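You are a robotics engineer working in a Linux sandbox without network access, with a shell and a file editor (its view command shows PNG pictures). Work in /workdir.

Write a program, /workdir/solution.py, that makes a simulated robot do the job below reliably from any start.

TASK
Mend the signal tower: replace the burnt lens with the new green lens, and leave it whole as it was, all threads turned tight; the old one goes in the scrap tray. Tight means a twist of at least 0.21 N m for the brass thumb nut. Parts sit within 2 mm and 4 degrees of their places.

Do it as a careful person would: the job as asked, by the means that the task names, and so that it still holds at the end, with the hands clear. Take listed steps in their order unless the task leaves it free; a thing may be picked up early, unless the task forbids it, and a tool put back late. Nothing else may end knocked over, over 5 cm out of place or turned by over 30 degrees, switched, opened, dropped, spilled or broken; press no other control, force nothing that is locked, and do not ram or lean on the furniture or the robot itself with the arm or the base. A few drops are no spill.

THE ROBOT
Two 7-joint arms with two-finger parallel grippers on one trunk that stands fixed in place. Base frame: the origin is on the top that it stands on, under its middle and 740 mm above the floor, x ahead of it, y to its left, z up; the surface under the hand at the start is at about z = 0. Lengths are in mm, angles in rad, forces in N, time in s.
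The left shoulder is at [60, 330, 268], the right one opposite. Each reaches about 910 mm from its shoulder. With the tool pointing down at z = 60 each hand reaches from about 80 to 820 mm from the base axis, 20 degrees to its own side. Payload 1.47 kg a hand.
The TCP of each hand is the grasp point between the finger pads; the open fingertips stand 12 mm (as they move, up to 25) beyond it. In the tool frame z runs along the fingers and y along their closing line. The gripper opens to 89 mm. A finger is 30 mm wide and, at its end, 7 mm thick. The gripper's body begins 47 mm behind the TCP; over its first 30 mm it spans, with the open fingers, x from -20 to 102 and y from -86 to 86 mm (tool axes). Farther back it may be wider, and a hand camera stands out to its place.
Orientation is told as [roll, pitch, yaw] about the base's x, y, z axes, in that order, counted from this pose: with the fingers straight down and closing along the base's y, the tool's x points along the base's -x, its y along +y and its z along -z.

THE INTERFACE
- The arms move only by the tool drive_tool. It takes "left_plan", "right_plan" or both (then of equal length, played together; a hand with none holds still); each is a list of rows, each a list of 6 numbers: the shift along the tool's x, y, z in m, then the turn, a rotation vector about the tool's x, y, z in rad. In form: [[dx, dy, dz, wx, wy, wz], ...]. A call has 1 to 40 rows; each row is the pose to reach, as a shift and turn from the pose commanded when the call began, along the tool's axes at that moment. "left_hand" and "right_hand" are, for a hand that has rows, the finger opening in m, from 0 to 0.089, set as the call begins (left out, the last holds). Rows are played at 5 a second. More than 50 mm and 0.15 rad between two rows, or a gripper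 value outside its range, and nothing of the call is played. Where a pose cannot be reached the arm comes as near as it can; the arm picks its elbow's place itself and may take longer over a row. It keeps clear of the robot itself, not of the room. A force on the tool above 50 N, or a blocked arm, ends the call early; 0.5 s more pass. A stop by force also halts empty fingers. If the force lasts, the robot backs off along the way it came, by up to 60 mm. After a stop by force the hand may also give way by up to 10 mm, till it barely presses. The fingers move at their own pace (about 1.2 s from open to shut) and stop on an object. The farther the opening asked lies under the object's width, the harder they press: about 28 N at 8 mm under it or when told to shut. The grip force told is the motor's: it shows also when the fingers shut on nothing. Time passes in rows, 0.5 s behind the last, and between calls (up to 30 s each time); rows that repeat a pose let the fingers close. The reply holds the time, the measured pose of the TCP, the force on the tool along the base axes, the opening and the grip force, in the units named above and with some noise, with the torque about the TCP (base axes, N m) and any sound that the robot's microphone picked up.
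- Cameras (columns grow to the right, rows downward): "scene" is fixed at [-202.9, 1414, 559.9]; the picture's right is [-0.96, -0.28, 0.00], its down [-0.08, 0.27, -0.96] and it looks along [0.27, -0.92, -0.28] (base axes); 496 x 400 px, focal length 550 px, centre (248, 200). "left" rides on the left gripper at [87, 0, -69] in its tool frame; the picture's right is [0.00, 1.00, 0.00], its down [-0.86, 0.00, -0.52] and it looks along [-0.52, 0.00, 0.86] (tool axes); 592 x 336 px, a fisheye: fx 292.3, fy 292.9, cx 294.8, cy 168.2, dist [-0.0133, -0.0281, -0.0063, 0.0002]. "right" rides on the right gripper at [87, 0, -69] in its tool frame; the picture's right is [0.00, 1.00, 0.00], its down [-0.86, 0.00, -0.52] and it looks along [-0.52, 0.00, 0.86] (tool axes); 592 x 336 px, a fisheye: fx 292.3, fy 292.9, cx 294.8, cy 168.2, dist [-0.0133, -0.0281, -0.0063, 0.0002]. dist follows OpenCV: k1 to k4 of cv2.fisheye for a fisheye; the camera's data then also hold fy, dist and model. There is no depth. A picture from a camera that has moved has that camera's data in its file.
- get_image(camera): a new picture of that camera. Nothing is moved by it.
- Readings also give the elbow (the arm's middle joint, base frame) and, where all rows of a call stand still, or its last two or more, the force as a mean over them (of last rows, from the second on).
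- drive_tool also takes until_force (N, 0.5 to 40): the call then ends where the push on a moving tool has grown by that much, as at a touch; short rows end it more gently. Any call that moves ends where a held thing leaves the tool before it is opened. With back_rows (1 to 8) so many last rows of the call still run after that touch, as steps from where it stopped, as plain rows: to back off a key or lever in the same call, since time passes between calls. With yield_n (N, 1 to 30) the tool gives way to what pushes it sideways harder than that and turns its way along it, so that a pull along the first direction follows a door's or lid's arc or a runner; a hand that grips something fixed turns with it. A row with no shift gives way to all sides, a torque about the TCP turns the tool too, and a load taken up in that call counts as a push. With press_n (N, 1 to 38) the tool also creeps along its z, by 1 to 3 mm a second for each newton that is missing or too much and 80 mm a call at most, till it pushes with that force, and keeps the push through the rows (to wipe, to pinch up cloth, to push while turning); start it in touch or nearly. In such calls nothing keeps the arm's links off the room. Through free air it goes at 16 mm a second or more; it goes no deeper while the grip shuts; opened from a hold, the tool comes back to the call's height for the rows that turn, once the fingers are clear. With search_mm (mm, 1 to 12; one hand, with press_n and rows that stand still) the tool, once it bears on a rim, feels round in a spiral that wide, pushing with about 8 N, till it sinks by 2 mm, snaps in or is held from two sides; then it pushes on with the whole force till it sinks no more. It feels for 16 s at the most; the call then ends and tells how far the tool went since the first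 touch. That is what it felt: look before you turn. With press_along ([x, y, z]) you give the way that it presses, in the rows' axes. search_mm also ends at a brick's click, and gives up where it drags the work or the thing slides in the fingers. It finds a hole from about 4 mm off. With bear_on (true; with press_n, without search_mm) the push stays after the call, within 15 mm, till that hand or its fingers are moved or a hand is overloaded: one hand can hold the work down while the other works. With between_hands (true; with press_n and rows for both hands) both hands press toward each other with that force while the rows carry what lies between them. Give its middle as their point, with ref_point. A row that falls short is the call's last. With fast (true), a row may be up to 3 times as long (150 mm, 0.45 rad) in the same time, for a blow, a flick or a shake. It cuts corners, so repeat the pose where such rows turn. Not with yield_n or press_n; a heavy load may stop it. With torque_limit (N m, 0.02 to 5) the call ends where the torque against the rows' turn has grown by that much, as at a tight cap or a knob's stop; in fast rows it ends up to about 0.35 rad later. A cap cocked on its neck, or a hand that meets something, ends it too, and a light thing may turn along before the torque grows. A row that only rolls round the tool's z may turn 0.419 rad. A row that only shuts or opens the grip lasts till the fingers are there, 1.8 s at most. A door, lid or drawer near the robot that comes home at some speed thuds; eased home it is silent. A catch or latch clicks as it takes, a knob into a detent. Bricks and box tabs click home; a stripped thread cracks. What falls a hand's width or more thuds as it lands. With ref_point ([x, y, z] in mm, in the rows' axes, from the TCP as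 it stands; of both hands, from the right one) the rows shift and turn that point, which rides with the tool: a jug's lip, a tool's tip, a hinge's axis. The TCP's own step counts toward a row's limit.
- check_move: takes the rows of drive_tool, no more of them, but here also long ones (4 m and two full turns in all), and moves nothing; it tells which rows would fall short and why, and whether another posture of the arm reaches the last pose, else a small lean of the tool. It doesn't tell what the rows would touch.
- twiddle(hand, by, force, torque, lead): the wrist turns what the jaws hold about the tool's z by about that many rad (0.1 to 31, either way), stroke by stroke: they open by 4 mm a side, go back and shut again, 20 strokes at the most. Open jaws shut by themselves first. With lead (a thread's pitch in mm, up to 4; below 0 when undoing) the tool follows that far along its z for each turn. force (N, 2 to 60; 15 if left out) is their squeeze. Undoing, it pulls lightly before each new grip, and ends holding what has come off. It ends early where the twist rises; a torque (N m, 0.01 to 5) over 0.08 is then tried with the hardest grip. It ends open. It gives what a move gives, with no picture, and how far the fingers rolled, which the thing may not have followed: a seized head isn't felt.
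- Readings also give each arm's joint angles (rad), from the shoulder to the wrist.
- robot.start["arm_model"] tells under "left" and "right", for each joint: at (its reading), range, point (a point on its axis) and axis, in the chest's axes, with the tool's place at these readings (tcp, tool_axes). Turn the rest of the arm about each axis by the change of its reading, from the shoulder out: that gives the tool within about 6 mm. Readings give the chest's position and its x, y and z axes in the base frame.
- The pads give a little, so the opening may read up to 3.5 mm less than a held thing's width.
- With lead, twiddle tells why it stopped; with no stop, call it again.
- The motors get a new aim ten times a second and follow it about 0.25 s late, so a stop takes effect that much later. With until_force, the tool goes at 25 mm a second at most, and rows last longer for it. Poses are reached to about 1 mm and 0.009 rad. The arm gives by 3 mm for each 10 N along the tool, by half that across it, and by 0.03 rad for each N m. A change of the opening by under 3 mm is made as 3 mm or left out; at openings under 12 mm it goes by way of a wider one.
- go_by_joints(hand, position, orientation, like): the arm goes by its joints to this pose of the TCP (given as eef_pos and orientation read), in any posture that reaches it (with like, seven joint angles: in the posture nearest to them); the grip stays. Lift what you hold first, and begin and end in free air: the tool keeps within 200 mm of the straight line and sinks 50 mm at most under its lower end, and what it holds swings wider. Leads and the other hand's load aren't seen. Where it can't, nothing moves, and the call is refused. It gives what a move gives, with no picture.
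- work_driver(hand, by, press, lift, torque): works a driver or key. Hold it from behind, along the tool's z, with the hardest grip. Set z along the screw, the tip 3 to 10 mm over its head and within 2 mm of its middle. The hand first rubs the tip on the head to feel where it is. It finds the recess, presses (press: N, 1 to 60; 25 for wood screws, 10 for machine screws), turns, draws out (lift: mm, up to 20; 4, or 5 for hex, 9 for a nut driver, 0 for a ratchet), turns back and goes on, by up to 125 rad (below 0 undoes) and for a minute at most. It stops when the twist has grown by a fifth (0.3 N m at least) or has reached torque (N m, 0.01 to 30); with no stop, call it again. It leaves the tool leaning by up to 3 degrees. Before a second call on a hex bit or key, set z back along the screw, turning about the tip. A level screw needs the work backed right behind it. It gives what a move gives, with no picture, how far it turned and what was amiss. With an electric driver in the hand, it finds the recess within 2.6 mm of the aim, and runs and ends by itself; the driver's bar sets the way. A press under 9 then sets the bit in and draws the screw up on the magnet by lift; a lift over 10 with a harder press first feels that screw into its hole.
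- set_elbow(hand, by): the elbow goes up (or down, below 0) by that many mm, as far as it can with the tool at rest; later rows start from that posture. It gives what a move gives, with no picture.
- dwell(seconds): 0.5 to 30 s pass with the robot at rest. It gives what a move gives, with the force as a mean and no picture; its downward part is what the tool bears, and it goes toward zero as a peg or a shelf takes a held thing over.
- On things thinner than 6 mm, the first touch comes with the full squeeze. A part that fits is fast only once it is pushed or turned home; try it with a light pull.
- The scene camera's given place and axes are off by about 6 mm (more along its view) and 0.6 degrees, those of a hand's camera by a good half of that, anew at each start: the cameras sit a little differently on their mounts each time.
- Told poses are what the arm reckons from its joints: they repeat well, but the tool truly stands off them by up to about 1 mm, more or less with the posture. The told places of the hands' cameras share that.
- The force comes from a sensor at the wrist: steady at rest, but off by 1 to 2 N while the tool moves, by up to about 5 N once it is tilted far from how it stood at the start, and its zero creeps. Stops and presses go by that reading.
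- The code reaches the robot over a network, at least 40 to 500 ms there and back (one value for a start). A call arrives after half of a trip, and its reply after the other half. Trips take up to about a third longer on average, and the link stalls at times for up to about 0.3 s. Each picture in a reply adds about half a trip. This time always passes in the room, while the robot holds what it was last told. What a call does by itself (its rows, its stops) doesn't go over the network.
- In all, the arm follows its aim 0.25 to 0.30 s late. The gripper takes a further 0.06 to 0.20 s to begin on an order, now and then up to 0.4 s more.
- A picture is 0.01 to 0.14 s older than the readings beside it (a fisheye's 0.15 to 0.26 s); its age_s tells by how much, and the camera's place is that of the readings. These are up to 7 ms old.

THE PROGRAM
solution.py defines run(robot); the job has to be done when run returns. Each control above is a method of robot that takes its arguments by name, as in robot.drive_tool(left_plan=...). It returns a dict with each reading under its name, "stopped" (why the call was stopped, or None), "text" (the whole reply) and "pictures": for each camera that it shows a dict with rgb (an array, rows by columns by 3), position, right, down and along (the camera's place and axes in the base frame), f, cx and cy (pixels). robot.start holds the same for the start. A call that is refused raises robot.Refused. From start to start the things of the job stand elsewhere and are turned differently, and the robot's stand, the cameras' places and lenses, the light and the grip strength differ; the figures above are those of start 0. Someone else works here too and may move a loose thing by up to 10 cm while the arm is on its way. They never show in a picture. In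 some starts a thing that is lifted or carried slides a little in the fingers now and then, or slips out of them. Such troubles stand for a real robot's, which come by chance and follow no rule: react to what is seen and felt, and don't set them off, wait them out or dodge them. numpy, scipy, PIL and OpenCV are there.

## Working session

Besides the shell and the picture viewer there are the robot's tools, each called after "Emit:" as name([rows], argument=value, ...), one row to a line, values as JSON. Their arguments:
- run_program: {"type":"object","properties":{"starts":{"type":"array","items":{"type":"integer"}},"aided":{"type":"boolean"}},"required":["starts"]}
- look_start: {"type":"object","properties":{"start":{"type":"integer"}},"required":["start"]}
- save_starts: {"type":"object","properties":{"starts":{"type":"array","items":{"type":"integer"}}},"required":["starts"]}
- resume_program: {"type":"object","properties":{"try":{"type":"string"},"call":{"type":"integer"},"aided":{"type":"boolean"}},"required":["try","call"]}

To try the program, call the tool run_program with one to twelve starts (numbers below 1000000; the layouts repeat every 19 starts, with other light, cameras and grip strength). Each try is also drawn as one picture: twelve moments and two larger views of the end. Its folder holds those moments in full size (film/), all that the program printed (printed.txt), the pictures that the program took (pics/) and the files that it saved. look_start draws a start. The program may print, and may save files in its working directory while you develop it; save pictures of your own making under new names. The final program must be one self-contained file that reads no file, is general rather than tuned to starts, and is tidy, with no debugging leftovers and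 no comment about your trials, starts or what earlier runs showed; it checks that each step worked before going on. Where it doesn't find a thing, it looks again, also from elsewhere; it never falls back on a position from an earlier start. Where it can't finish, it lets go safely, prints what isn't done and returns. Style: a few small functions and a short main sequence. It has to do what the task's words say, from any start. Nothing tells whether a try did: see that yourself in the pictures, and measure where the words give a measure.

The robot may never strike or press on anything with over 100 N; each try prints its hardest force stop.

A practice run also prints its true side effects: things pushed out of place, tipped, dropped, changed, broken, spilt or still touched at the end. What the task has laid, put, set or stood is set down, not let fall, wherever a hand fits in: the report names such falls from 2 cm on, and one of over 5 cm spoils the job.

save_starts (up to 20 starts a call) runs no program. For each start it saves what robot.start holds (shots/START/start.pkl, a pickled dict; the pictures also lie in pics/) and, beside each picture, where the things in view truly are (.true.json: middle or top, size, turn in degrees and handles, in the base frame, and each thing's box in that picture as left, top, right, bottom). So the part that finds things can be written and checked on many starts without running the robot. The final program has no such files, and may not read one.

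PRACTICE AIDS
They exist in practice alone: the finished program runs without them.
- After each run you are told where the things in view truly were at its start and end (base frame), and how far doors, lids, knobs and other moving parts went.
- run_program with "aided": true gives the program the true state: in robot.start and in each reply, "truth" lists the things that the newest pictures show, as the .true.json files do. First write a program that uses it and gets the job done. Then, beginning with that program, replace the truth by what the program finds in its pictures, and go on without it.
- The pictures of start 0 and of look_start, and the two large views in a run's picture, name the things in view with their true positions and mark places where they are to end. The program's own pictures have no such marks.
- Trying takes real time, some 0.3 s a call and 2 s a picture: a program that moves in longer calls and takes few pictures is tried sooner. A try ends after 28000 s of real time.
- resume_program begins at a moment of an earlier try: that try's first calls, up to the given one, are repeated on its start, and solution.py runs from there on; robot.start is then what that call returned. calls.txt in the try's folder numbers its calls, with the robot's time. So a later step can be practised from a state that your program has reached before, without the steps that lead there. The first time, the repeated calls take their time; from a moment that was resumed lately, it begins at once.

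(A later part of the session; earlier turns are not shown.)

```bash
cd /workdir && cp dev/main.py solution.py && wc -l solution.py && cat solution.py | sed -n 1,520p
```

```text
982 solution.py
"""Mend the signal tower: swap its burnt lens for the green one.

Lengths are in mm and angles in rad, in the base frame. The right hand does the work
and its camera does the looking. A pose is [x, y, z, yaw, tilt]: the hand leans by
`tilt` toward the direction `yaw`.
"""
from contextlib import suppress

import cv2
import numpy as np
from scipy.ndimage import maximum_filter1d
from scipy.spatial.transform import Rotation

UP = np.array([0.0, 0.0, 1.0])
LEAN = 0.52                    # the tilt at which the camera looks straight down
BACKWARD, FORWARD = -0.57, 1.0  # two tilts a quarter turn apart
HUB = [290, 40, 360, -1.2, LEAN]
LOOKOUTS = [[300, -150, 400, -1.2, LEAN], [290, 110, 400, -1.2, LEAN],
            [150, 30, 400, -0.6, LEAN], [200, -130, 400, -0.3, LEAN],
            [330, 260, 400, -2.4, LEAN], [130, 160, 400, -0.3, LEAN]]
SHOULDER = np.array([60.0, -330.0])
MAST_FOOT = [(0, 0, 55, 120), (50, 0, 35, 120)]  # obstacles are (x, y, radius, height)
TRUNK = np.array(MAST_FOOT + [(-30, 0, 40, 700), (60, 330, 90, 700), (60, -330, 90, 700)])
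FINGER = [(8, 4, 15, 8), (-8, 4, 15, 8), (0, 9, -8, 16), (0, 23, -45, 24)]  # spheres (x, y, z, radius)
WRIST = [(0, 0, -100, 50), (-45, 0, -105, 25), (88, 0, -82, 22), (0, 0, -170, 45), (0, 0, -240, 60)]
SIDES = (-1.0, -2.5, 0.3)      # the yaw that the hand prefers: at first, and after mishaps
STROKE = (-3.4, -0.5)          # the yaws between which the nut is turned
THREAD = 5.5                   # how far the nut runs down from loose to tight
SNUG, FIRM = 0.23, 0.34        # N m: the twist that must be felt, and the one then tried for
BORE = 3.2
TRAY_FLOOR = 4
YAWS = np.arange(32) * np.pi / 16
TRIES = 14

# Ranges of log(red/green), log(blue/green) and log(brightness), less the table's own.
COLOURS = {
    'table': ((-0.09, 0.09), (-0.1, 0.11), (-1.2, 1)),
    'black': ((-0.35, 0.15), (0.08, 1), (-9, -0.6)),
    'hole': ((-9, 9), (-9, 9), (-9, -1.0)),
    'grey': ((-0.3, 0.05), (0.11, 1), (-1.15, 0.1)),
    'brass': ((-0.1, 0.32), (-9, -0.33), (-9, 9)),
    'burnt': ((-0.03, 0.3), (-0.6, -0.08), (-9, -0.15)),
    'orange': ((0.2, 0.7), (-9, -0.42), (-9, 9)),
    'red': ((0.45, 9), (-0.4, 9), (-9, 9)),
    'green': ((-9, -0.33), (-9, 0.1), (-9, 9)),
}
INDEX = {colour: i for i, colour in enumerate([None, *COLOURS])}
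CELL = 5
GRID = np.stack(np.meshgrid(np.arange(-100, 600, CELL), np.arange(-500, 500, CELL),
                            indexing='ij'), -1).astype(float)


class Mishap(Exception):
    """A step went wrong and can be tried again."""


class Stuck(Exception):
    """The job cannot go on."""


class Part:
    """A round part of the tower, and where it is believed to be."""

    def __init__(self, name, colour, profile, seat, tilt, grip, collar=None):
        self.name, self.colour, self.collar = name, colour, collar
        self.profile = profile  # corners (radius, height, colour from there on)
        self.seat = seat        # the height of its middle when laid on the tower
        self.tilt, self.grip = tilt, np.array(grip)  # TCP from its middle, at yaw 0
        self.radius, self.half = np.max([corner[:2] for corner in profile], axis=0)
        self.centre, self.axis = None, UP

    def rest_height(self, axis):
        return self.half * abs(axis[2]) + self.radius * np.hypot(*axis[:2])


def lens(colour, seat):
    profile = [(0, -20, 'black'), (20, -20, 'black'), (20, -16, 'black'), (25, -16, 'black'),
               (25, -15, colour), (25, 20, colour), (20.5, 20, colour), (20.5, 16, 'black'),
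               (0, 16, None)]
    # The lean and the offset keep the palm clear of the rod.
    return Part(f'{colour} lens', colour, profile, seat, LEAN, (10, 0, 15))


def disc(name, colour, seat, radius, half, collar, bevel):
    """A bored disc with a narrower collar underneath."""
    outline = [(BORE, -half), (collar, -half), (collar, 4 - half), (radius, 4 - half),
               (radius, half - bevel), (radius - bevel, half - bevel), (radius - bevel, half)]
    profile = [(0, -half, 'hole'), *[(r, z, colour) for r, z in outline],
               (BORE, half, 'hole'), (0, half, None)]
    return Part(name, colour, profile, seat, 0, (0, 0, 19.5), collar)


def tower_parts():
    """The nut, the cover and the red, orange, burnt and green lenses."""
    return [disc('nut', 'brass', 179, radius=13.8, half=7.5, collar=8, bevel=0),
            disc('cover', 'grey', 157, radius=25, half=9, collar=20, bevel=2.5),
            lens('red', 132), lens('orange', 96), lens('burnt', 60), lens('green', 60)]


def tool_axes(yaw, tilt):
    return Rotation.from_euler('yz', [tilt, yaw]).as_matrix() @ np.diag([-1.0, 1.0, -1.0])


def level(heading):
    return np.array([np.cos(heading), np.sin(heading), 0.0])


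# ---------------------------------------------------------------- seeing

class View:
    """A picture of the hand's camera: each pixel's ray, and its match (-1 to 1) to each colour."""

    def __init__(self, picture, camera_shift, fingers):
        self.axes = Rotation.from_matrix([picture[k] for k in ('right', 'down', 'along')]).as_matrix()
        self.eye = picture['position'] + camera_shift @ self.axes
        self.focal = np.array([picture['f'], picture['fy']])
        self.middle = np.array([picture['cx'], picture['cy']])
        self.distortion = np.array(picture['dist'], float)
        flat = (np.dstack(np.indices(picture['rgb'].shape[:2])[::-1]) - self.middle) / self.focal
        radius = np.linalg.norm(flat, axis=2, keepdims=True) + 1e-9
        angles = np.linspace(0, 1.4, 400)
        angle = np.interp(radius, self.bend(angles), angles)
        self.rays = np.dstack([flat / radius * np.sin(angle), np.cos(angle)]) @ self.axes
        clear = (angle[..., 0] < 0.97).astype(np.uint8)
        for corners in fingers:
            cv2.fillConvexPoly(clear, cv2.convexHull(self.project(corners).astype(np.int32)), 0)
        self.clear = clear > 0
        logs = np.log(picture['rgb'].astype(np.float32) + 8)
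        self.tone = np.dstack([logs[..., 0] - logs[..., 1], logs[..., 2] - logs[..., 1], logs.max(2)])
        self.match = np.zeros((len(INDEX), *clear.shape), np.float32)

    def bend(self, angle):
        return angle * np.polyval([*self.distortion[::-1], 1], angle ** 2)

    def project(self, points):
        local = (points - self.eye) @ self.axes.T
        radius = np.linalg.norm(local[..., :2], axis=-1, keepdims=True) + 1e-9
        angle = np.minimum(np.arctan2(radius, local[..., 2:]), 1.4)
        return (self.middle + self.focal * local[..., :2] / radius * self.bend(angle)).astype(np.float32)

    def classify(self, table_tone):
        tone = self.tone - table_tone
        for colour, ranges in COLOURS.items():
            low, high = np.float32(ranges).T
            inside = np.minimum(tone - low, high - tone) / np.float32([0.06, 0.06, 0.15])
            match = np.clip(inside.min(2), -1, 1)
            if colour in ('burnt', 'orange'):  # the gleam on a lens's ribs hides these colours
                match = cv2.morphologyEx(match, cv2.MORPH_CLOSE, np.ones((5, 5)))
            self.match[INDEX[colour]] = match * self.clear
        black, dark = self.match[INDEX['black']], self.match[INDEX['hole']]
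        np.maximum(black, dark.clip(max=0.3), out=black)  # black takes on the tint of things nearby

    def from_above(self, image, z):
        """The image laid out on GRID, as if all in it were at the height z."""
        pixels = self.project(np.dstack([GRID, np.full(GRID.shape[:2], z)]))
        return cv2.remap(image.astype(np.float32), pixels, None, cv2.INTER_LINEAR)


def colour_maps(views, colour, z):
    return np.array([view.from_above(view.match[INDEX[colour]].clip(0), z) for view in views])


def paint(profile, centre, axis, eye, rays):
    """The index of the colour that each ray would show of a round body; 0 where it misses."""
    offset = eye - centre
    height, climb = offset @ axis, rays @ axis
    a, b, c = 1 - climb ** 2, rays @ offset - height * climb, offset @ offset - height ** 2
    nearest, shown = np.full(len(rays), np.inf), np.zeros(len(rays), int)
    with np.errstate(all='ignore'):
        for (r0, z0, colour), (r1, z1, _) in zip(profile, profile[1:]):
            if z0 == z1:
                reach = (z0 - height) / climb
                square = np.abs((a * reach + 2 * b) * reach + c)
                hit = (square - r0 ** 2) * (square - r1 ** 2) <= 0
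            else:
                reach = (-b - np.sign(z1 - z0) * np.sqrt(b * b - a * (c - r0 ** 2))) / a
                hit = (height + reach * climb - z0) * (height + reach * climb - z1) <= 0
            hit &= (reach < nearest) & (colour is not None)
            nearest[hit], shown[hit] = reach[hit], INDEX[colour]
    return shown


def patches_round(views, profile, centre, samples):
    """For each view, its eye and the rays and matches of some pixels on and around a body."""
    size = max(np.hypot(r, z) for r, z, _ in profile) + 14
    patches = []
    for view in views:
        toward = centre - view.eye
        distance = np.linalg.norm(toward)
        near = view.clear & (view.rays @ toward > distance * np.cos(size / distance))
        chosen = np.random.default_rng(0).permutation(np.flatnonzero(near))[:samples]
        patches.append((view.eye, view.rays.reshape(-1, 3)[chosen],
                        view.match.reshape(len(INDEX), -1)[:, chosen]))
    return patches


def quality_of(views, profile, centre, axis):
    """How well a body's main colours match (up to 1), less the share of its own colour around it."""
    patches = patches_round(views, profile, centre, 6000)
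    shown = np.concatenate([paint(profile, centre, axis, eye, rays) for eye, rays, _ in patches])
    match, area = np.hstack([match for _, _, match in patches]), np.count_nonzero(shown)
    own = next(INDEX[colour] for _, _, colour in profile if colour not in ('black', 'hole'))
    if np.sum(shown == own) < 20 or area == len(shown):
        return 0
    main = [i for i in range(1, len(INDEX)) if i == own or np.sum(shown == i) > area / 4]
    spill = match[own, shown == 0].clip(0).mean()
    return np.mean([match[i, shown == i].mean() for i in main]) - 4 * max(spill - 0.1, 0)


def fit(views, profile, starts, shifts=np.eye(3)[:2], turns=(), samples=6000):
    """Moves a body from each (centre, axis) till it matches the views best.

    Returns the best one's quality, centre and axis."""
    patches = patches_round(views, profile, starts[0][0], samples)

    def score(centre, axis):
        return sum(np.take_along_axis(match, paint(profile, centre, axis, eye, rays)[None], 0).sum()
                   for eye, rays, match in patches), centre, axis

    def climb(start):
        best, step = score(*start), 4.0
        while step > 0.1:
            before = best[0]
            for shift, turn in [(s, 0 * UP) for s in shifts] + [(0 * UP, t / 25) for t in turns]:
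                for way in (step, -step):
                    axis = best[2] + way * np.cross(turn, best[2])
                    trial = score(best[1] + way * shift, axis / np.linalg.norm(axis))
                    if trial[0] > best[0] and np.linalg.norm(trial[1] - start[0]) < 25:
                        best = trial
                        break
            step /= 1 if best[0] > before else 2
        return best

    _, centre, axis = max(map(climb, starts), key=lambda result: result[0])
    return quality_of(views, profile, centre, axis), centre, axis


def blobs(plan, allowed, count):
    """The places of the strongest part-sized blobs in a map."""
    strength = (cv2.GaussianBlur(plan, (0, 0), 2.8) - cv2.GaussianBlur(plan, (0, 0), 7)) * allowed
    peaks = (strength == cv2.dilate(strength, np.ones((9, 9)))) & (strength > 0.03)
    return GRID[peaks][np.argsort(-strength[peaks])[:count]]


def identify(views, part, xy):
    """Fits a part near xy standing, upside down or lying; returns quality, centre and axis."""
    axes = [UP, -UP] + [level(heading) for heading in np.arange(8) * np.pi / 4]
    starts = [(np.r_[xy, part.rest_height(axis)], axis) for axis in axes]
    return fit(views, part.profile, starts, turns=[UP], samples=2500)


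def collar_shows(view, part, centre):
    """Whether the rim of a flat disc's collar is seen around its bore, as when it is upside down."""
    face = [(7, part.half, part.colour), (BORE, part.half, 'hole'), (0, part.half, None)]
    top = fit([view], face, [(centre, UP)])[1] + part.half * UP
    circle = [level(heading) for heading in np.arange(96) * np.pi / 48]
    rings = top + np.multiply.outer(part.collar + np.linspace(-1.5, 1.5, 5), circle)
    brightness = cv2.remap(view.tone, view.project(rings), None, cv2.INTER_LINEAR)[..., 2]
    return np.ptp(brightness.reshape(5, 12, 8).mean(2), axis=0).mean() > 0.075


def refine(views, part, centre, axis):
    """Fits a part that is about there, but may have toppled; returns quality, centre and axis."""
    floor = centre - part.rest_height(axis) * UP
    starts = [(floor + part.rest_height(way) * UP, way) for way in (axis, UP, -UP)]
    quality, centre, axis = fit(views, part.profile, starts, turns=[UP])
    if part.collar and abs(axis[2]) > 0.7:
        axis = -UP if any(collar_shows(view, part, centre) for view in views) else UP
        return fit(views, part.profile, [(centre, axis)])
    return quality, centre, axis


def bulky(mask, width):
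    circle = cv2.getStructuringElement(cv2.MORPH_ELLIPSE, (width // CELL | 1,) * 2)
    return cv2.morphologyEx(mask.astype(np.uint8), cv2.MORPH_OPEN, circle) > 0


def distance_to(xy):
    return np.linalg.norm(GRID - xy[:2], axis=2)


# ---------------------------------------------------------------- moving

def wrist_bearing(pose):
    """The direction and distance of the wrist from the arm's base."""
    offset = pose[:2] + 247 * np.sin(pose[4]) * level(pose[3])[:2] - SHOULDER
    return np.arctan2(offset[1], offset[0]), np.linalg.norm(offset)


def unwound(pose):
    """The pose with its yaw counted as the last joint turns; its stop lies at the wrist's bearing."""
    pose = np.array(pose, float)
    bearing = wrist_bearing(pose)[0]
    pose[3] = bearing - (bearing - pose[3]) % (2 * np.pi)
    return pose


def path_through(poses, step):
    """Poses at most `step` apart that lead from the first of these through the others."""
    path = []
    for start, end in zip(poses, poses[1:]):
        change = np.subtract(end, start)
        count = max(1, np.linalg.norm(change[:3]) / step, np.linalg.norm(change[3:]) / 0.12)
        path.append(np.linspace(start, end, int(np.ceil(count)) + 1)[1:])
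    return np.vstack(path)


class Hand:
    """The right hand and its camera."""

    def __init__(self, robot):
        self.robot = robot
        self.load = None      # the held part's middle and axis, in the tool frame
        self.width = 0        # the finger gap on that part
        self.camera_shift = np.zeros(3)
        self.table_tone = None
        self.note(robot.start)

    def note(self, reply, aim=None):
        """Keeps track of the commanded pose: `aim`, drawn toward the measured one."""
        self.reply, self.gap = reply, reply['right_finger_gap']
        self.tcp = np.array(reply['right_eef_pos'], float)
        self.axes = Rotation.from_euler('xyz', reply['right_orientation']).as_matrix() @ tool_axes(0, 0)
        if aim is None:
            _, tilt, yaw = reply['right_orientation']
            self.pose, self.aim = unwound([*self.tcp, yaw, tilt]), (self.tcp, self.axes)
        else:
            mean = Rotation.from_matrix([self.axes, tool_axes(*aim[3:])]).mean().as_matrix()
            self.pose, self.aim = np.array(aim, float), ((self.tcp + aim[:3]) / 2, mean)
        empty = 'left the tool' in (reply['stopped'] or '') or self.gap < self.width - 5
        if self.load is not None and empty:
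            self.load = None
            raise Mishap('it slipped out of the fingers')

    def rows(self, poses):
        """The poses as rows, led in by more where the hand was knocked far off its pose."""
        position, axes = self.aim
        rows = [[*((pose[:3] - position) @ axes / 1000),
                 *Rotation.from_matrix(axes.T @ tool_axes(*pose[3:])).as_rotvec()] for pose in poses]
        lead_in = np.linspace(0, rows[0], int(np.linalg.norm(rows[0][3:]) / 0.145) + 1, endpoint=False)
        return lead_in[1:].tolist() + rows

    def can_follow(self, *poses):
        path = path_through([self.pose, *poses], 30)
        some = path[np.linspace(0, len(path) - 1, min(len(path), 30)).round().astype(int)]
        try:
            return 'every row' in self.robot.check_move(right_plan=self.rows(some)[-40:])['text']
        except self.robot.Refused:
            return False

    def move(self, *poses, step=30, touch=None):
        """Goes through the poses. Going up or down with `touch` (N), it stops at a touch and tells so."""
        path = path_through([self.pose, *poses], step)
        guard = {'until_force': touch} if touch else {}
        for stretch in np.array_split(path, np.ceil(len(path) / (40 if touch else 24))):
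            reply = self.robot.drive_tool(right_plan=self.rows(stretch), **guard)
            end, stopped = stretch[-1], reply['stopped']
            touched = bool(touch and stopped and 'as was asked' in stopped)
            if touched:
                end[2] = reply['right_eef_pos'][2]
            elif not stopped and np.linalg.norm(reply['right_eef_pos'] - end[:3]) > 10:
                stopped = 'the arm fell short'
            self.note(reply, None if stopped and not touched else end)
            if touched:
                return True
            if stopped:
                raise Mishap(stopped)
        return False

    def at_height(self, z):
        return np.r_[self.pose[:2], z, self.pose[3:]]

    def jump(self, pose):
        """Raises the elbow, and goes by the joints into the usual posture for this pose."""
        bearing = wrist_bearing(np.array(pose))[0]
        like = [bearing, 0, 0, 1.7, 0, 1.4, (bearing - pose[3]) % (2 * np.pi) - np.pi]
        with suppress(self.robot.Refused):
            self.note(self.robot.set_elbow(hand='right', by=200))
        with suppress(self.robot.Refused):
            self.note(self.robot.go_by_joints(hand='right', position=pose[:3],
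                                              orientation=[0, pose[4], pose[3]], like=like))

    def set_fingers(self, opening):
        self.load = None
        self.note(self.robot.drive_tool(right_plan=[[0] * 6], right_hand=opening / 1000), self.pose)

    def grip(self, part, width):
        self.set_fingers(max(width - 12, 0))
        if abs(self.gap - width) > 4.5:
            raise Mishap('the fingers did not close on it')
        self.hold(part)

    def hold(self, part):
        self.load, self.width = np.array([part.centre - self.tcp, part.axis]) @ self.axes, self.gap
        part.centre = None

    def release(self, part):
        offset, part.axis = self.load @ self.axes.T
        part.centre = self.tcp + offset
        self.set_fingers(self.width + 18)

    def feel_for_hole(self):
        self.note(self.robot.drive_tool(right_plan=[[0] * 6] * 3, press_n=8, search_mm=5,
                                        press_along=list(-UP @ self.axes)))

    def look(self):
        self.note(self.robot.dwell(seconds=0.5), self.pose)
        fingers = [self.tcp + np.array([(x, side * (self.gap / 2 + y), z) for x in (-17, 17) for y, z in
                                        ((-1, 27), (10, 27), (-1, -30), (40, -30))]) @ self.axes.T
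                   for side in (1, -1)]
        view = View(self.robot.get_image(camera='right')['pictures']['right'], self.camera_shift, fingers)
        if self.table_tone is None:
            ahead = (distance_to(np.array([300, -150])) < 200) & (view.from_above(view.clear, 0) == 1)
            self.table_tone = np.median(view.from_above(view.tone, 0)[ahead], axis=0)
        view.classify(self.table_tone)
        return view

    def spheres(self, pose, opening):
        """Centres and radii of spheres that cover the hand (four fingertip ones first) and its load."""
        fingers = [(x, side * (opening / 2 + y), z, r) for x, y, z, r in FINGER for side in (1, -1)]
        spheres = np.array(fingers + WRIST + ([] if self.load is None else [(*self.load[0], 30)]))
        return pose[:3] + spheres[:, :3] @ tool_axes(*pose[3:]).T, spheres[:, 3:]


def park_left_arm(robot):
    """Takes the left arm out of the right one's way."""
    postures = [(-1.0, 1.9), (1.4, -1.9)]
    for yaw, last_joint in postures[::1 if robot.start['left_joint angles'][6] > 0 else -1]:
        with suppress(robot.Refused):
            return robot.go_by_joints(hand='left', position=[360, 520, 450], orientation=[0, 0, yaw],
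                                      like=[1.0, -0.3, -1.4, 1.6, 0, 1.6, last_joint])


# ---------------------------------------------------------------- the bench

class Bench:
    """What is known of the table, and safe ways for the hand over it."""

    def __init__(self, hand):
        self.hand, self.parts = hand, tower_parts()
        self.tower = self.tray = None
        self.bare = self.tall = np.zeros(GRID.shape[:2], bool)
        self.tray_rim = np.zeros((0, 2))
        self.snags = []         # where the fingertips met something on their way to a part
        self.far_edge = np.inf  # the table ends at a wall
        self.side = SIDES[0]
        self.usual_rise = {}  # by seat: how high its part looked before it was taken off

    def on_rod(self, part):
        return part.centre[2] > 45 and np.linalg.norm(part.centre[:2] - self.tower) < 4

    def in_tray(self, xy, margin=0):
        rim = np.float32(self.tray_rim)
        return len(rim) > 0 and cv2.pointPolygonTest(rim, tuple(xy[:2]), True) > -margin

    def obstacles(self, but=None, tower=True):
        things = [(*xy, 10, 270) for xy in GRID[::3, ::3][self.tall[::3, ::3]]]
        things += [(*xy, 5, 36) for xy in self.tray_rim] + [(x, y, 8, z) for x, y, z in self.snags]
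        things += [(*p.centre[:2], p.radius + 2, p.centre[2] + p.rest_height(p.axis)) for p in self.parts
                   if p is not but and p.centre is not None and not self.on_rod(p)]
        things += [(*self.tower, 30, 181)] if tower and self.tower is not None else []
        return np.reshape(things, (-1, 4))

    def offsets(self, pose, opening, things):
        """How far each of the hand's spheres is beside and above each thing, and their radii."""
        centres, radii = self.hand.spheres(pose, opening)
        beside = np.linalg.norm(centres[:, None, :2] - things[:, :2], axis=2) - things[:, 2]
        return beside, centres[:, 2:] - things[:, 3], radii

    def clearance(self, pose, opening, things):
        beside, above, radii = self.offsets(pose, opening, things)
        return (np.hypot(beside.clip(0), above.clip(0)) - radii).min(initial=np.inf)

    def route(self, goal, but=None):
        """Straight up, then across to above the goal, as low as passes over everything."""
        stops = [self.hand.pose, goal]
        if max(abs(stop[4]) for stop in stops) > LEAN + 0.02:  # turn upright, or the wrist would flip
            spot = min(stops, key=lambda stop: stop[0])[:3]
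            stops[1:1] = np.array([[*spot, *stops[0][3:]], [*spot, stops[0][3], 0],
                                   [*spot, goal[3], 0], [*spot, *goal[3:]]])
        line = np.vstack([stops[0], path_through(stops, 25)])
        things, floor = np.vstack([self.obstacles(but), MAST_FOOT]), []
        for pose in line:
            beside, above, radii = self.offsets(pose, self.hand.gap, things)
            floor.append((pose[2] + 12 + radii - above)[beside < radii + 12].max(initial=100))
        floor = np.maximum(maximum_filter1d(floor, 3), line[:, 2])
        line[:, 2] = np.minimum(np.maximum.accumulate(floor), np.maximum.accumulate(floor[::-1])[::-1])
        return line

    def wall_room(self, pose):
        centres, radii = self.hand.spheres(pose, self.hand.gap)
        return self.far_edge - 12 - (centres[:, :1] + radii).max()

    def passable(self, *poses):
        least = min(0, self.wall_room(poses[0]) - 1)
        return min(map(self.wall_room, poses)) > least and self.hand.can_follow(*poses)

    def unwind(self, but=None):
        """Takes the arm to free air, and there into its usual posture."""
        way = self.route(np.array(HUB), but)
        self.hand.move(*way if self.passable(*way) else [self.hand.at_height(max(self.hand.pose[2], 330))])
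        self.hand.jump(HUB)

    def go_above(self, goals, but=None):
        """Goes to above the first of the goals that the arm can get down to; returns its index."""
        for detour in (False, True):
            if detour:
                self.unwind(but)
            for index, goal in enumerate(goals):
                way = self.route(np.array(goal), but)
                if self.passable(*way, np.array(goal)):
                    self.hand.move(*way)
                    return index
        raise Mishap('the arm cannot reach it')

    def burden(self, pose, opening, things):
        """How awkward a pose is for the arm: infinite where the hand has no room."""
        pose = unwound(pose)
        bearing, span = wrist_bearing(pose)
        room = self.clearance(pose, opening, things)
```

```bash
cd /workdir && sed -n 520,1000p solution.py
```

```text
        room = self.clearance(pose, opening, things)
        if room < -8 or self.wall_room(pose) < 0:
            return np.inf
        cramped = max(0, 10 - self.clearance(pose, opening, TRUNK)) + max(0, 260 - span)
        wound_up = abs(bearing - pose[3] - np.pi) > np.pi - 0.3
        bent_back = max(0, -pose[4] * np.cos(pose[3] - bearing) - 0.35)
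        return (2 * abs(pose[3] - self.side) + 0.15 * cramped + 20 * wound_up + 50 * bent_back
                + max(0, 25 - room) + (room < 2) * (120 - 10 * room))

    def rank(self, choices, opening, things):
        """Of (pose, cost, ...) choices, those with room for the hand, the best first."""
        costs = np.array([cost + self.burden(pose, opening, things) for pose, cost, *_ in choices])
        best_first = [choices[i] for i in np.argsort(costs, kind='stable') if costs[i] < np.inf]
        return [(unwound(pose), *rest) for pose, _, *rest in best_first]

    def views_from(self, poses):
        """A view from the first of these poses that the hand gets to; an empty list if there is none."""
        try:
            self.go_above([unwound(pose) for pose in poses])
        except Mishap:
            return []
        return [self.hand.look()]


# ---------------------------------------------------------------- finding things

def tower_top(bench):
    """The profile of the tight nut, the cover and the top lens, and the height it is counted from."""
    nut, cover, top_lens = bench.parts[:3]
    origin = nut.seat - THREAD
    return origin, nut.profile + [(r, z + part.seat - origin, colour)
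                                  for part in (cover, top_lens) for r, z, colour in part.profile]


def find_tower(bench, views):
    height, profile = tower_top(bench)
    places = blobs(colour_maps(views, 'brass', height).mean(0), 1, 4)
    fits = [fit(views, profile, [(np.r_[xy, height], UP)]) for xy in places]
    quality, centre, _ = max(fits, key=lambda f: f[0], default=(0, None, None))
    if quality > 0.2:
        bench.tower = centre[:2]


def find_tray(bench, views):
    seen = sum(view.from_above(view.clear, 25) for view in views)
    red = (colour_maps(views, 'red', 25).sum(0) > 0.5 * seen + 0.01).astype(np.uint8)
    for outline in cv2.findContours(red, cv2.RETR_EXTERNAL, cv2.CHAIN_APPROX_NONE)[0]:
        box = cv2.minAreaRect(np.float32(GRID[outline[:, 0, 1], outline[:, 0, 0]]))
        square = cv2.contourArea(outline) * CELL ** 2 > 0.7 * np.prod(box[1])
        if square and 90 < min(box[1]) and max(box[1]) < 160:
            corners = cv2.boxPoints(box)
            bench.tray = np.array(box[0])
            bench.tray_rim = np.linspace(corners, np.roll(corners, -1, 0), 12, False, axis=1).reshape(-1, 2)


def survey(bench):
    """Looks over the table: for the tower, the tray, the bare top and the tall things on it."""
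    views = []
    for lookout in LOOKOUTS:
        views += bench.views_from([lookout])
        if len(views) >= 4:
            if bench.tower is None:
                find_tower(bench, views)
            find_tray(bench, views)
            if bench.tower is not None and bench.tray is not None:
                break
    else:
        raise Stuck('the tower or the tray was not found')
    seen = np.max([view.from_above(view.clear, 0) for view in views], axis=0) == 1
    bench.bare = bulky(colour_maps(views, 'table', 0).max(0) > 0.3, 20)
    bench.far_edge = GRID[bulky(bench.bare, 80)][:, 0].max()
    x, y = np.moveaxis(GRID, 2, 0)
    bench.tall = (bulky(seen & ~bench.bare, 70) & (x > 140) & (x < bench.far_edge - 20) & (y > -400)
                  & (distance_to(bench.tower) > 75) & (distance_to(bench.tray) > 105))
    return views


def calibrate(bench):
    """Looks at the tower's top from all round: that gives its axis and the camera's true place."""
    height, profile = tower_top(bench)
    expected, equations, sightings = np.r_[bench.tower, height], [], []
    for yaw, tilt in ((-0.4, LEAN), (-1.9, LEAN), (-3.4, LEAN), (-3.4, 0), (-1.9, 0), (-0.4, 0)):
        for view in bench.views_from([[*bench.tower, 230, y, tilt] for y in (yaw, 0.6 * yaw - 0.7)]):
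            ray = (expected - view.eye) / np.linalg.norm(expected - view.eye)
            shifts = [view.axes[0], np.cross(ray, view.axes[0]), 3 * ray]
            quality, centre, _ = fit([view], profile, [(expected, UP)], shifts, samples=12000)
            if quality > 0.35:
                trust = np.eye(3) - 0.9 * np.outer(ray, ray)  # a direction is seen better than a distance
                equations.append(trust @ np.c_[np.eye(3)[:, :2], -view.axes.T])
                sightings.append(trust @ (centre - height * UP))
    if len(sightings) < 4:
        raise Stuck('the top of the tower could not be made out')
    solution = np.linalg.lstsq(np.vstack(equations), np.concatenate(sightings), rcond=None)[0]
    bench.tower, bench.hand.camera_shift = solution[:2], solution[2:]
    for part in bench.parts[:5]:
        part.centre = np.r_[bench.tower, part.seat]


def candidates(bench, part, views):
    """The places on the table where these views seem to show the part, the likeliest first."""
    allowed = ~bench.tall & (GRID[..., 0] < bench.far_edge)
    allowed &= (distance_to(0 * UP) > 55) & (distance_to(bench.tower) > 35)
    if part.colour == 'red':  # as is the tray
        allowed &= distance_to(bench.tray) > 70
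    plans = colour_maps(views, part.colour, part.half)
    fits = [identify([view], part, xy) for view, plan in zip(views, plans) for xy in blobs(plan, allowed, 4)]
    known = [other.centre[:2] for other in bench.parts if other.centre is not None]
    places = []
    for quality, centre, _ in sorted(fits, key=lambda f: -f[0]):
        is_tray = part.colour == 'red' and bench.in_tray(centre, margin=12)
        is_new = all(np.linalg.norm(centre[:2] - xy) > 20 for xy in known + places)
        if quality > 0.15 and is_new and not is_tray:
            places.append(centre[:2])
    return places[:4]


def study(bench, part, xy):
    """Looks closely at a place from two sides; returns the quality, centre and axis of the part there."""
    spot, views = np.minimum(xy, [bench.far_edge - 125, np.inf]), []
    for yaws in ((-0.4, 0.3, -1.2, 0.9), (-3.2, -2.6, -3.9, -2.0)):
        sight_lines = np.linspace(xy, [spot - 87 * level(yaw)[:2] for yaw in yaws], 6)
        open_yaws = np.array(yaws)[np.linalg.norm(sight_lines - bench.tower, axis=2).min(0) > 45]
        views += bench.views_from([[*spot, 130, yaw, tilt] for tilt in (0, LEAN) for yaw in open_yaws])
    if not views:
        return 0, None, None
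    _, centre, axis = identify(views, part, xy)
    return refine(views, part, centre + bench.in_tray(centre) * TRAY_FLOOR * UP, axis)


def sightings(bench, part, last):
    """Studies one likely place after another: those of a survey, then those seen from elsewhere."""
    bench.unwind()
    for xy in candidates(bench, part, survey(bench)):
        yield study(bench, part, xy)
    for lookout in [[*last, 300, -1.2, LEAN]] + LOOKOUTS[4:]:
        for xy in candidates(bench, part, bench.views_from([lookout])):
            yield study(bench, part, xy)


def rise_on_rod(bench, part, height):
    """How far above this height the part looks on the rod; None where it isn't on it."""
    start = (np.r_[bench.tower, height], UP)
    quality, centre, _ = fit([bench.hand.look()], part.profile, [start], [UP])
    return centre[2] - height if quality > 0.1 else None


def locate(bench, part):
    """Looks for a part: on the rod if it was last there, then all over the table."""
    last = (bench.hand.pose if part.centre is None else part.centre)[:2]
    part.centre = None
    if np.linalg.norm(last - bench.tower) < 40 and part.seat in bench.usual_rise:
        bench.go_above([[*bench.tower, 230, yaw, 0] for yaw in SIDES])
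        rise = rise_on_rod(bench, part, part.seat)
        if rise is not None and rise > -15:
            part.centre, part.axis = np.r_[bench.tower, part.seat + rise * (rise > 8)], UP
            if part.name == 'nut' and rise < -7:  # only a nut that is upside down sinks so far
                part.centre[2], part.axis = part.seat - THREAD, -UP
            return
    best = (0.15, None, UP)
    for sighting in sightings(bench, part, last):
        best = max(best, sighting, key=lambda found: found[0])
        if best[0] > 0.4:
            break
    _, part.centre, part.axis = best
    if part.centre is None:
        raise Stuck(f'the {part.name} was not found')


def confirm(bench, part):
    """Looks at a part from just above it, and returns how far off it was believed."""
    quality, centre, axis = refine([bench.hand.look()], part, part.centre, part.axis)
    if quality < 0.05:
        raise Mishap('it is not where it was')
    error = np.linalg.norm(centre - part.centre)
    part.centre, part.axis = centre, axis
    return error


# ---------------------------------------------------------------- handling parts

def corner_grip(part, axis, tilt):
    """The tool-frame middle of a part that rests with the fingers' lowest corner under its middle."""
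    across = 23 * np.sin(tilt) - 15 * np.sign(tilt) * np.cos(tilt)
    above = 23 * np.cos(tilt) + 15 * abs(np.sin(tilt)) - min(part.rest_height(axis) - 2.5, 8)
    return -np.array([across, 0, above]) @ tool_axes(0, tilt)


def grasps(part, centre, axis, on_rod=False):
    """Ways to take the part: (pose, cost, its middle in the tool frame, width, tilt to set it down at).

    A part that lies or is upside down is turned by a quarter, or first carried to where there is room."""
    width, usual = 2 * part.radius, -part.grip @ tool_axes(0, part.tilt)
    ways = [(yaw, part.tilt, 0, usual, width, part.tilt) for yaw in YAWS if on_rod or axis[2] > 0.7]
    if abs(axis[2]) < 0.7:
        heading = np.arctan2(axis[1], axis[0])
        shallow = np.array([-3, 0, min(19.5, 33 - part.half)])  # the fingers clear the table at both tilts
        ways += [(heading + np.pi, BACKWARD, 0, shallow, width, FORWARD),
                 (heading, FORWARD, 0, shallow, width, BACKWARD)]
        ways += [(heading + k * np.pi / 2, tilt, 40, corner_grip(part, axis, tilt),
                  2 * part.half if k % 2 else width, tilt) for k in range(4) for tilt in (0, 0.4, 0.8)]
    elif not on_rod:
        ways += [(yaw, BACKWARD, 0, corner_grip(part, axis, BACKWARD), width, FORWARD)
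                 for yaw in YAWS if axis[2] < 0]
        ways += [(yaw, tilt, 40, corner_grip(part, axis, tilt), width, tilt)
                 for yaw in YAWS[::2] for tilt in (0.1, 0.4, 0.8)]
    return [([*(centre - tool_axes(yaw, tilt) @ middle), yaw, tilt], cost, middle, width, end)
            for yaw, tilt, cost, middle, width, end in ways]


def draw_off(hand, part):
    """Draws the held part up off the rod, or lets go if it sticks; tells whether it came."""
    sticks = hand.move(hand.at_height(225), step=5, touch=15)
    if sticks:
        hand.release(part)
    return not sticks


def pick(bench, part):
    """Takes the part off the rod or the table; returns the tilt at which to set it down."""
    hand, on_rod = bench.hand, bench.on_rod(part)
    for _ in range(3):
        ways = bench.rank(grasps(part, part.centre, part.axis, on_rod), 2 * part.radius + 16,
                          bench.obstacles(part, not on_rod))
        pose, middle, width, end_tilt = ways[bench.go_above([way[0] for way in ways], part)]
        hand.set_fingers(width + 16)
        if on_rod:
            break
        hand.move(pose + [0, 0, 60, 0, 0])
        if pose[4] < 0:  # leaning backward, the camera's view is too flat to improve on the last look
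            break
        believed_axis = part.axis
        if confirm(bench, part) < 8 and part.axis @ believed_axis > 0.97:
            pose[:3] = part.centre - tool_axes(*pose[3:]) @ middle
            break
    else:
        raise Mishap('it keeps moving')
    hand.move(np.r_[pose[:2], hand.pose[2], pose[3:]])
    if hand.move(pose, step=5, touch=6) and hand.pose[2] > pose[2] + 3:
        bench.snags.extend(hand.spheres(hand.pose, hand.gap)[0][:4])
        raise Mishap('the fingers met something')
    bench.snags.clear()
    if on_rod and part.seat not in bench.usual_rise:
        bench.usual_rise[part.seat] = rise_on_rod(bench, part, part.seat) or 0
    hand.grip(part, width)
    if on_rod and not draw_off(hand, part):
        raise Mishap('it sticks on the rod')
    return end_tilt


def carry(bench, part, centres, tilt, onto_rod=False):
    """Brings the held part above one of these places; returns the pose that sets it there.

    A part that will lie on its side is given a heading from which it can be stood up."""
    hand, things, choices = bench.hand, bench.obstacles(tower=not onto_rod), []
    for rank, centre in enumerate(centres):
        for yaw in YAWS:
            offset, axis = hand.load @ tool_axes(yaw, tilt).T
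            after = 0 if abs(axis[2]) > 0.7 else min(
                40, *(bench.burden(way[0], way[3] + 16, things) for way in grasps(part, centre, axis)[:2]))
            choices.append(([*(centre - offset), yaw, tilt], 3 * rank + 2 * after))
    poses = [way[0] for way in bench.rank(choices, hand.width + 18, things)]
    return poses[bench.go_above(poses)]


def set_down(bench, part, places, tilt, floor=0):
    hand = bench.hand
    height = floor + part.rest_height(tool_axes(0, tilt) @ hand.load[1])
    pose = carry(bench, part, [np.r_[xy, height] for xy in places], tilt)
    hand.move(pose + [0, 0, 60, 0, 0])
    hand.move(pose - [0, 0, 8, 0, 0], step=3, touch=4)
    if hand.pose[2] > pose[2] + 27:
        bench.bare = bench.bare & (distance_to(pose) > 50)
        raise Mishap('something lies in its place')
    hand.release(part)
    x, y, z = part.axis
    part.centre[2], part.axis = height, UP * np.sign(z) if abs(z) > 0.7 else level(np.arctan2(y, x))
    hand.move(hand.at_height(pose[2] + 60))
    confirm(bench, part)


def set_aside(bench, part, tilt):
    """Sets the held part down on the bare table near the tower, with room for the hand around it."""
    things = np.vstack([bench.obstacles(), TRUNK])
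    x, y = np.moveaxis(GRID, 2, 0)
    free = bulky(bench.bare, 80) & (x > 160) & (x < bench.far_edge - 120) & (y > -320) & (y < 200)
    places = GRID[::3, ::3][free[::3, ::3]]
    room = np.linalg.norm(places[:, None] - things[:, :2], axis=2) - things[:, 2]
    spare = (room - np.where(things[:, 3] > 60, 105, 55)).min(1)
    wanted = 5 if (tool_axes(0, tilt) @ bench.hand.load[1])[2] > 0.7 and tilt == part.tilt else 70
    cost = np.linalg.norm(places - bench.tower, axis=1) + 20 * (wanted - spare).clip(0)
    set_down(bench, part, places[np.argsort(cost)[:24:4]], tilt)


def scrap(bench, part, tilt):
    set_down(bench, part, [bench.tray], tilt, TRAY_FLOOR)
    view = bench.hand.look()
    around = (distance_to(part.centre) < 42) & (view.from_above(view.clear, TRAY_FLOOR) == 1)
    if colour_maps([view], 'table', TRAY_FLOOR)[0][around].mean() > 0.1:
        raise Mishap('the tray is no longer there')


def mount(bench, part, tilt):
    """Threads the held part onto the rod and lowers it till it rests."""
    hand, seat = bench.hand, np.r_[bench.tower, part.seat]
    pose = carry(bench, part, [seat], tilt, onto_rod=True)
    for _ in range(3):
        hand.move(hand.at_height(pose[2] - 3), step=3, touch=4)
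        rest = hand.pose[2]
        if rest < pose[2] + 2:
            break
        hand.feel_for_hole()
        if hand.pose[2] > rest - 1.5:
            break
    if hand.pose[2] > pose[2] + 20:
        raise Mishap('it did not go onto the rod')
    felt_seat = abs(hand.pose[2] - pose[2]) < 2
    hand.release(part)
    part.centre, part.axis = seat, UP
    hand.move(np.r_[pose[:2], hand.pose[2], pose[3:]], pose, step=5)
    rise = rise_on_rod(bench, part, part.seat)
    error = np.inf if rise is None else rise - bench.usual_rise[part.seat]
    if error < -7 or error > 2.5 and not felt_seat:
        raise Mishap('it does not sit on its seat')


def move_part(bench, part, deliver):
    """Takes a part from wherever and however it lies, stands it up and delivers it."""
    hand, in_doubt = bench.hand, False
    for attempt in range(TRIES):
        bench.side = SIDES[attempt // 3 % len(SIDES)]
        try:
            if in_doubt and hand.load is not None:
                set_aside(bench, part, hand.pose[4])
            if hand.load is None and (in_doubt or part.centre is None):
                hand.set_fingers(max(hand.gap, 66))
                locate(bench, part)
            in_doubt = False
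            tilt = pick(bench, part) if hand.load is None else part.tilt
            if tilt == part.tilt and (tool_axes(0, tilt) @ hand.load[1])[2] > 0.7:
                return deliver(bench, part, tilt)
            set_aside(bench, part, tilt)
        except (Mishap, hand.robot.Refused) as mishap:
            print(f'The {part.name}: {mishap}; trying again.')
            in_doubt = True
    raise Stuck(f'the {part.name} could not be moved')


def discard(bench, part):
    """Scraps a part. Should that fail, the job goes on as long as the rod and the hand are rid of it."""
    try:
        move_part(bench, part, scrap)
    except Stuck as trouble:
        lost = part.centre is None
        if bench.hand.load is not None or not lost and bench.on_rod(part):
            raise
        if lost or not bench.in_tray(part.centre):
            print(f'Not done, as {trouble}: scrap the {part.name}')


# ---------------------------------------------------------------- the nut

def stroke(bench, height, way, **limit):
    """Turns the nut by one stroke of the wrist (way 1 tightens, -1 undoes); returns the turns made."""
    hand = bench.hand
    start, end = STROKE[::-way]
    hand.move(np.r_[bench.tower, height, start, 0])
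    hand.note(hand.robot.twiddle(hand='right', by=way * abs(end - start), force=30, lead=way, **limit))
    if hand.gap < 23:
        raise Mishap('the nut is no longer between the fingers')
    return abs(hand.reply['fingers rolled']) / (2 * np.pi)


def came_off(hand, nut, turns):
    """Whether the hand holds the nut free of its thread; one that should be by now is given a pull."""
    nut.centre = hand.tcp - nut.grip
    if 'come off' in hand.reply['text']:
        hand.hold(nut)
    elif turns > THREAD + 1.3:
        hand.grip(nut, 2 * nut.radius)
        draw_off(hand, nut)
    return hand.load is not None


def unscrew(bench, nut):
    """Undoes the nut till it comes off."""
    hand, tight_height, turns = bench.hand, nut.seat - THREAD + nut.grip[2], 0
    bench.go_above([[*bench.tower, tight_height, STROKE[0], 0]])
    hand.set_fingers(44)
    if hand.move(hand.at_height(tight_height), step=5, touch=6):
        raise Stuck('the fingers did not get round the nut')
    bench.usual_rise[nut.seat] = rise_on_rod(bench, nut, nut.seat - THREAD) or 0
    for _ in range(30):
        try:
            turns += stroke(bench, tight_height + min(turns, THREAD), -1)
            if came_off(hand, nut, turns):
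                return
        except Mishap:
            if turns < THREAD:
                raise
            nut.centre = None  # it came off and got away
            return
    raise Stuck('the nut did not come off')


def screw_on(bench, nut, tilt):
    """Mounts the nut, runs it down till it feels tight, turns it firmer, and checks its height."""
    mount(bench, nut, tilt)
    hand, tight_height, turns, snug = bench.hand, nut.seat - THREAD + nut.grip[2], 0, False
    for _ in range(22):
        turns += stroke(bench, tight_height + max(THREAD - turns, 0), 1, torque=SNUG)
        snug = 'torque asked' in hand.reply['text']
        if snug and turns > THREAD - 1:
            break
    for _ in range(3):
        stroke(bench, tight_height, 1, torque=FIRM)
    hand.set_fingers(44)
    hand.move(np.r_[bench.tower, tight_height, hand.pose[3], 0])
    rise = rise_on_rod(bench, nut, nut.seat - THREAD)
    down = rise is not None and abs(rise - bench.usual_rise[nut.seat]) < 2.5
    if not (snug or down):
        raise Mishap('its thread does not take')
    if not (snug and down):
        raise Stuck('the nut stands too high' if snug else 'the fingers slip before the nut is tight')


# ---------------------------------------------------------------- the job

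def look_round(bench, new_lens):
    park_left_arm(bench.hand.robot)
    bench.hand.jump(LOOKOUTS[0])
    survey(bench)
    calibrate(bench)
    locate(bench, new_lens)


def withdraw(hand):
    """Sets down what is still held, and takes the hand away."""
    try:
        if hand.load is not None:
            hand.move(hand.at_height(15), step=4, touch=4)
        hand.set_fingers(max(hand.gap, 66))
        hand.move(hand.at_height(max(hand.pose[2], 330)))
    except (Mishap, hand.robot.Refused) as mishap:
        print(f'The hand may not be clear: {mishap}')


def run(robot):
    bench = Bench(Hand(robot))
    nut, cover, red, orange, burnt, green = bench.parts
    steps = [('find the things', look_round, green), ('undo the nut', unscrew, nut),
             *[(f'set the {p.name} aside', move_part, p, set_aside) for p in (nut, cover, red, orange)],
             ('scrap the burnt lens', discard, burnt),
             *[(f'fit the {p.name}', move_part, p, mount) for p in (green, orange, red, cover)],
             ('fit and tighten the nut', move_part, nut, screw_on)]
    try:
        while steps:
            _, step, *arguments = steps[0]
            step(bench, *arguments)
            steps.pop(0)
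        print('The tower is mended.')
    except (Stuck, Mishap, robot.Refused) as trouble:
        print(f'Stopped, as {trouble}. Not done:', '; '.join(step[0] for step in steps))
    withdraw(bench.hand)
```

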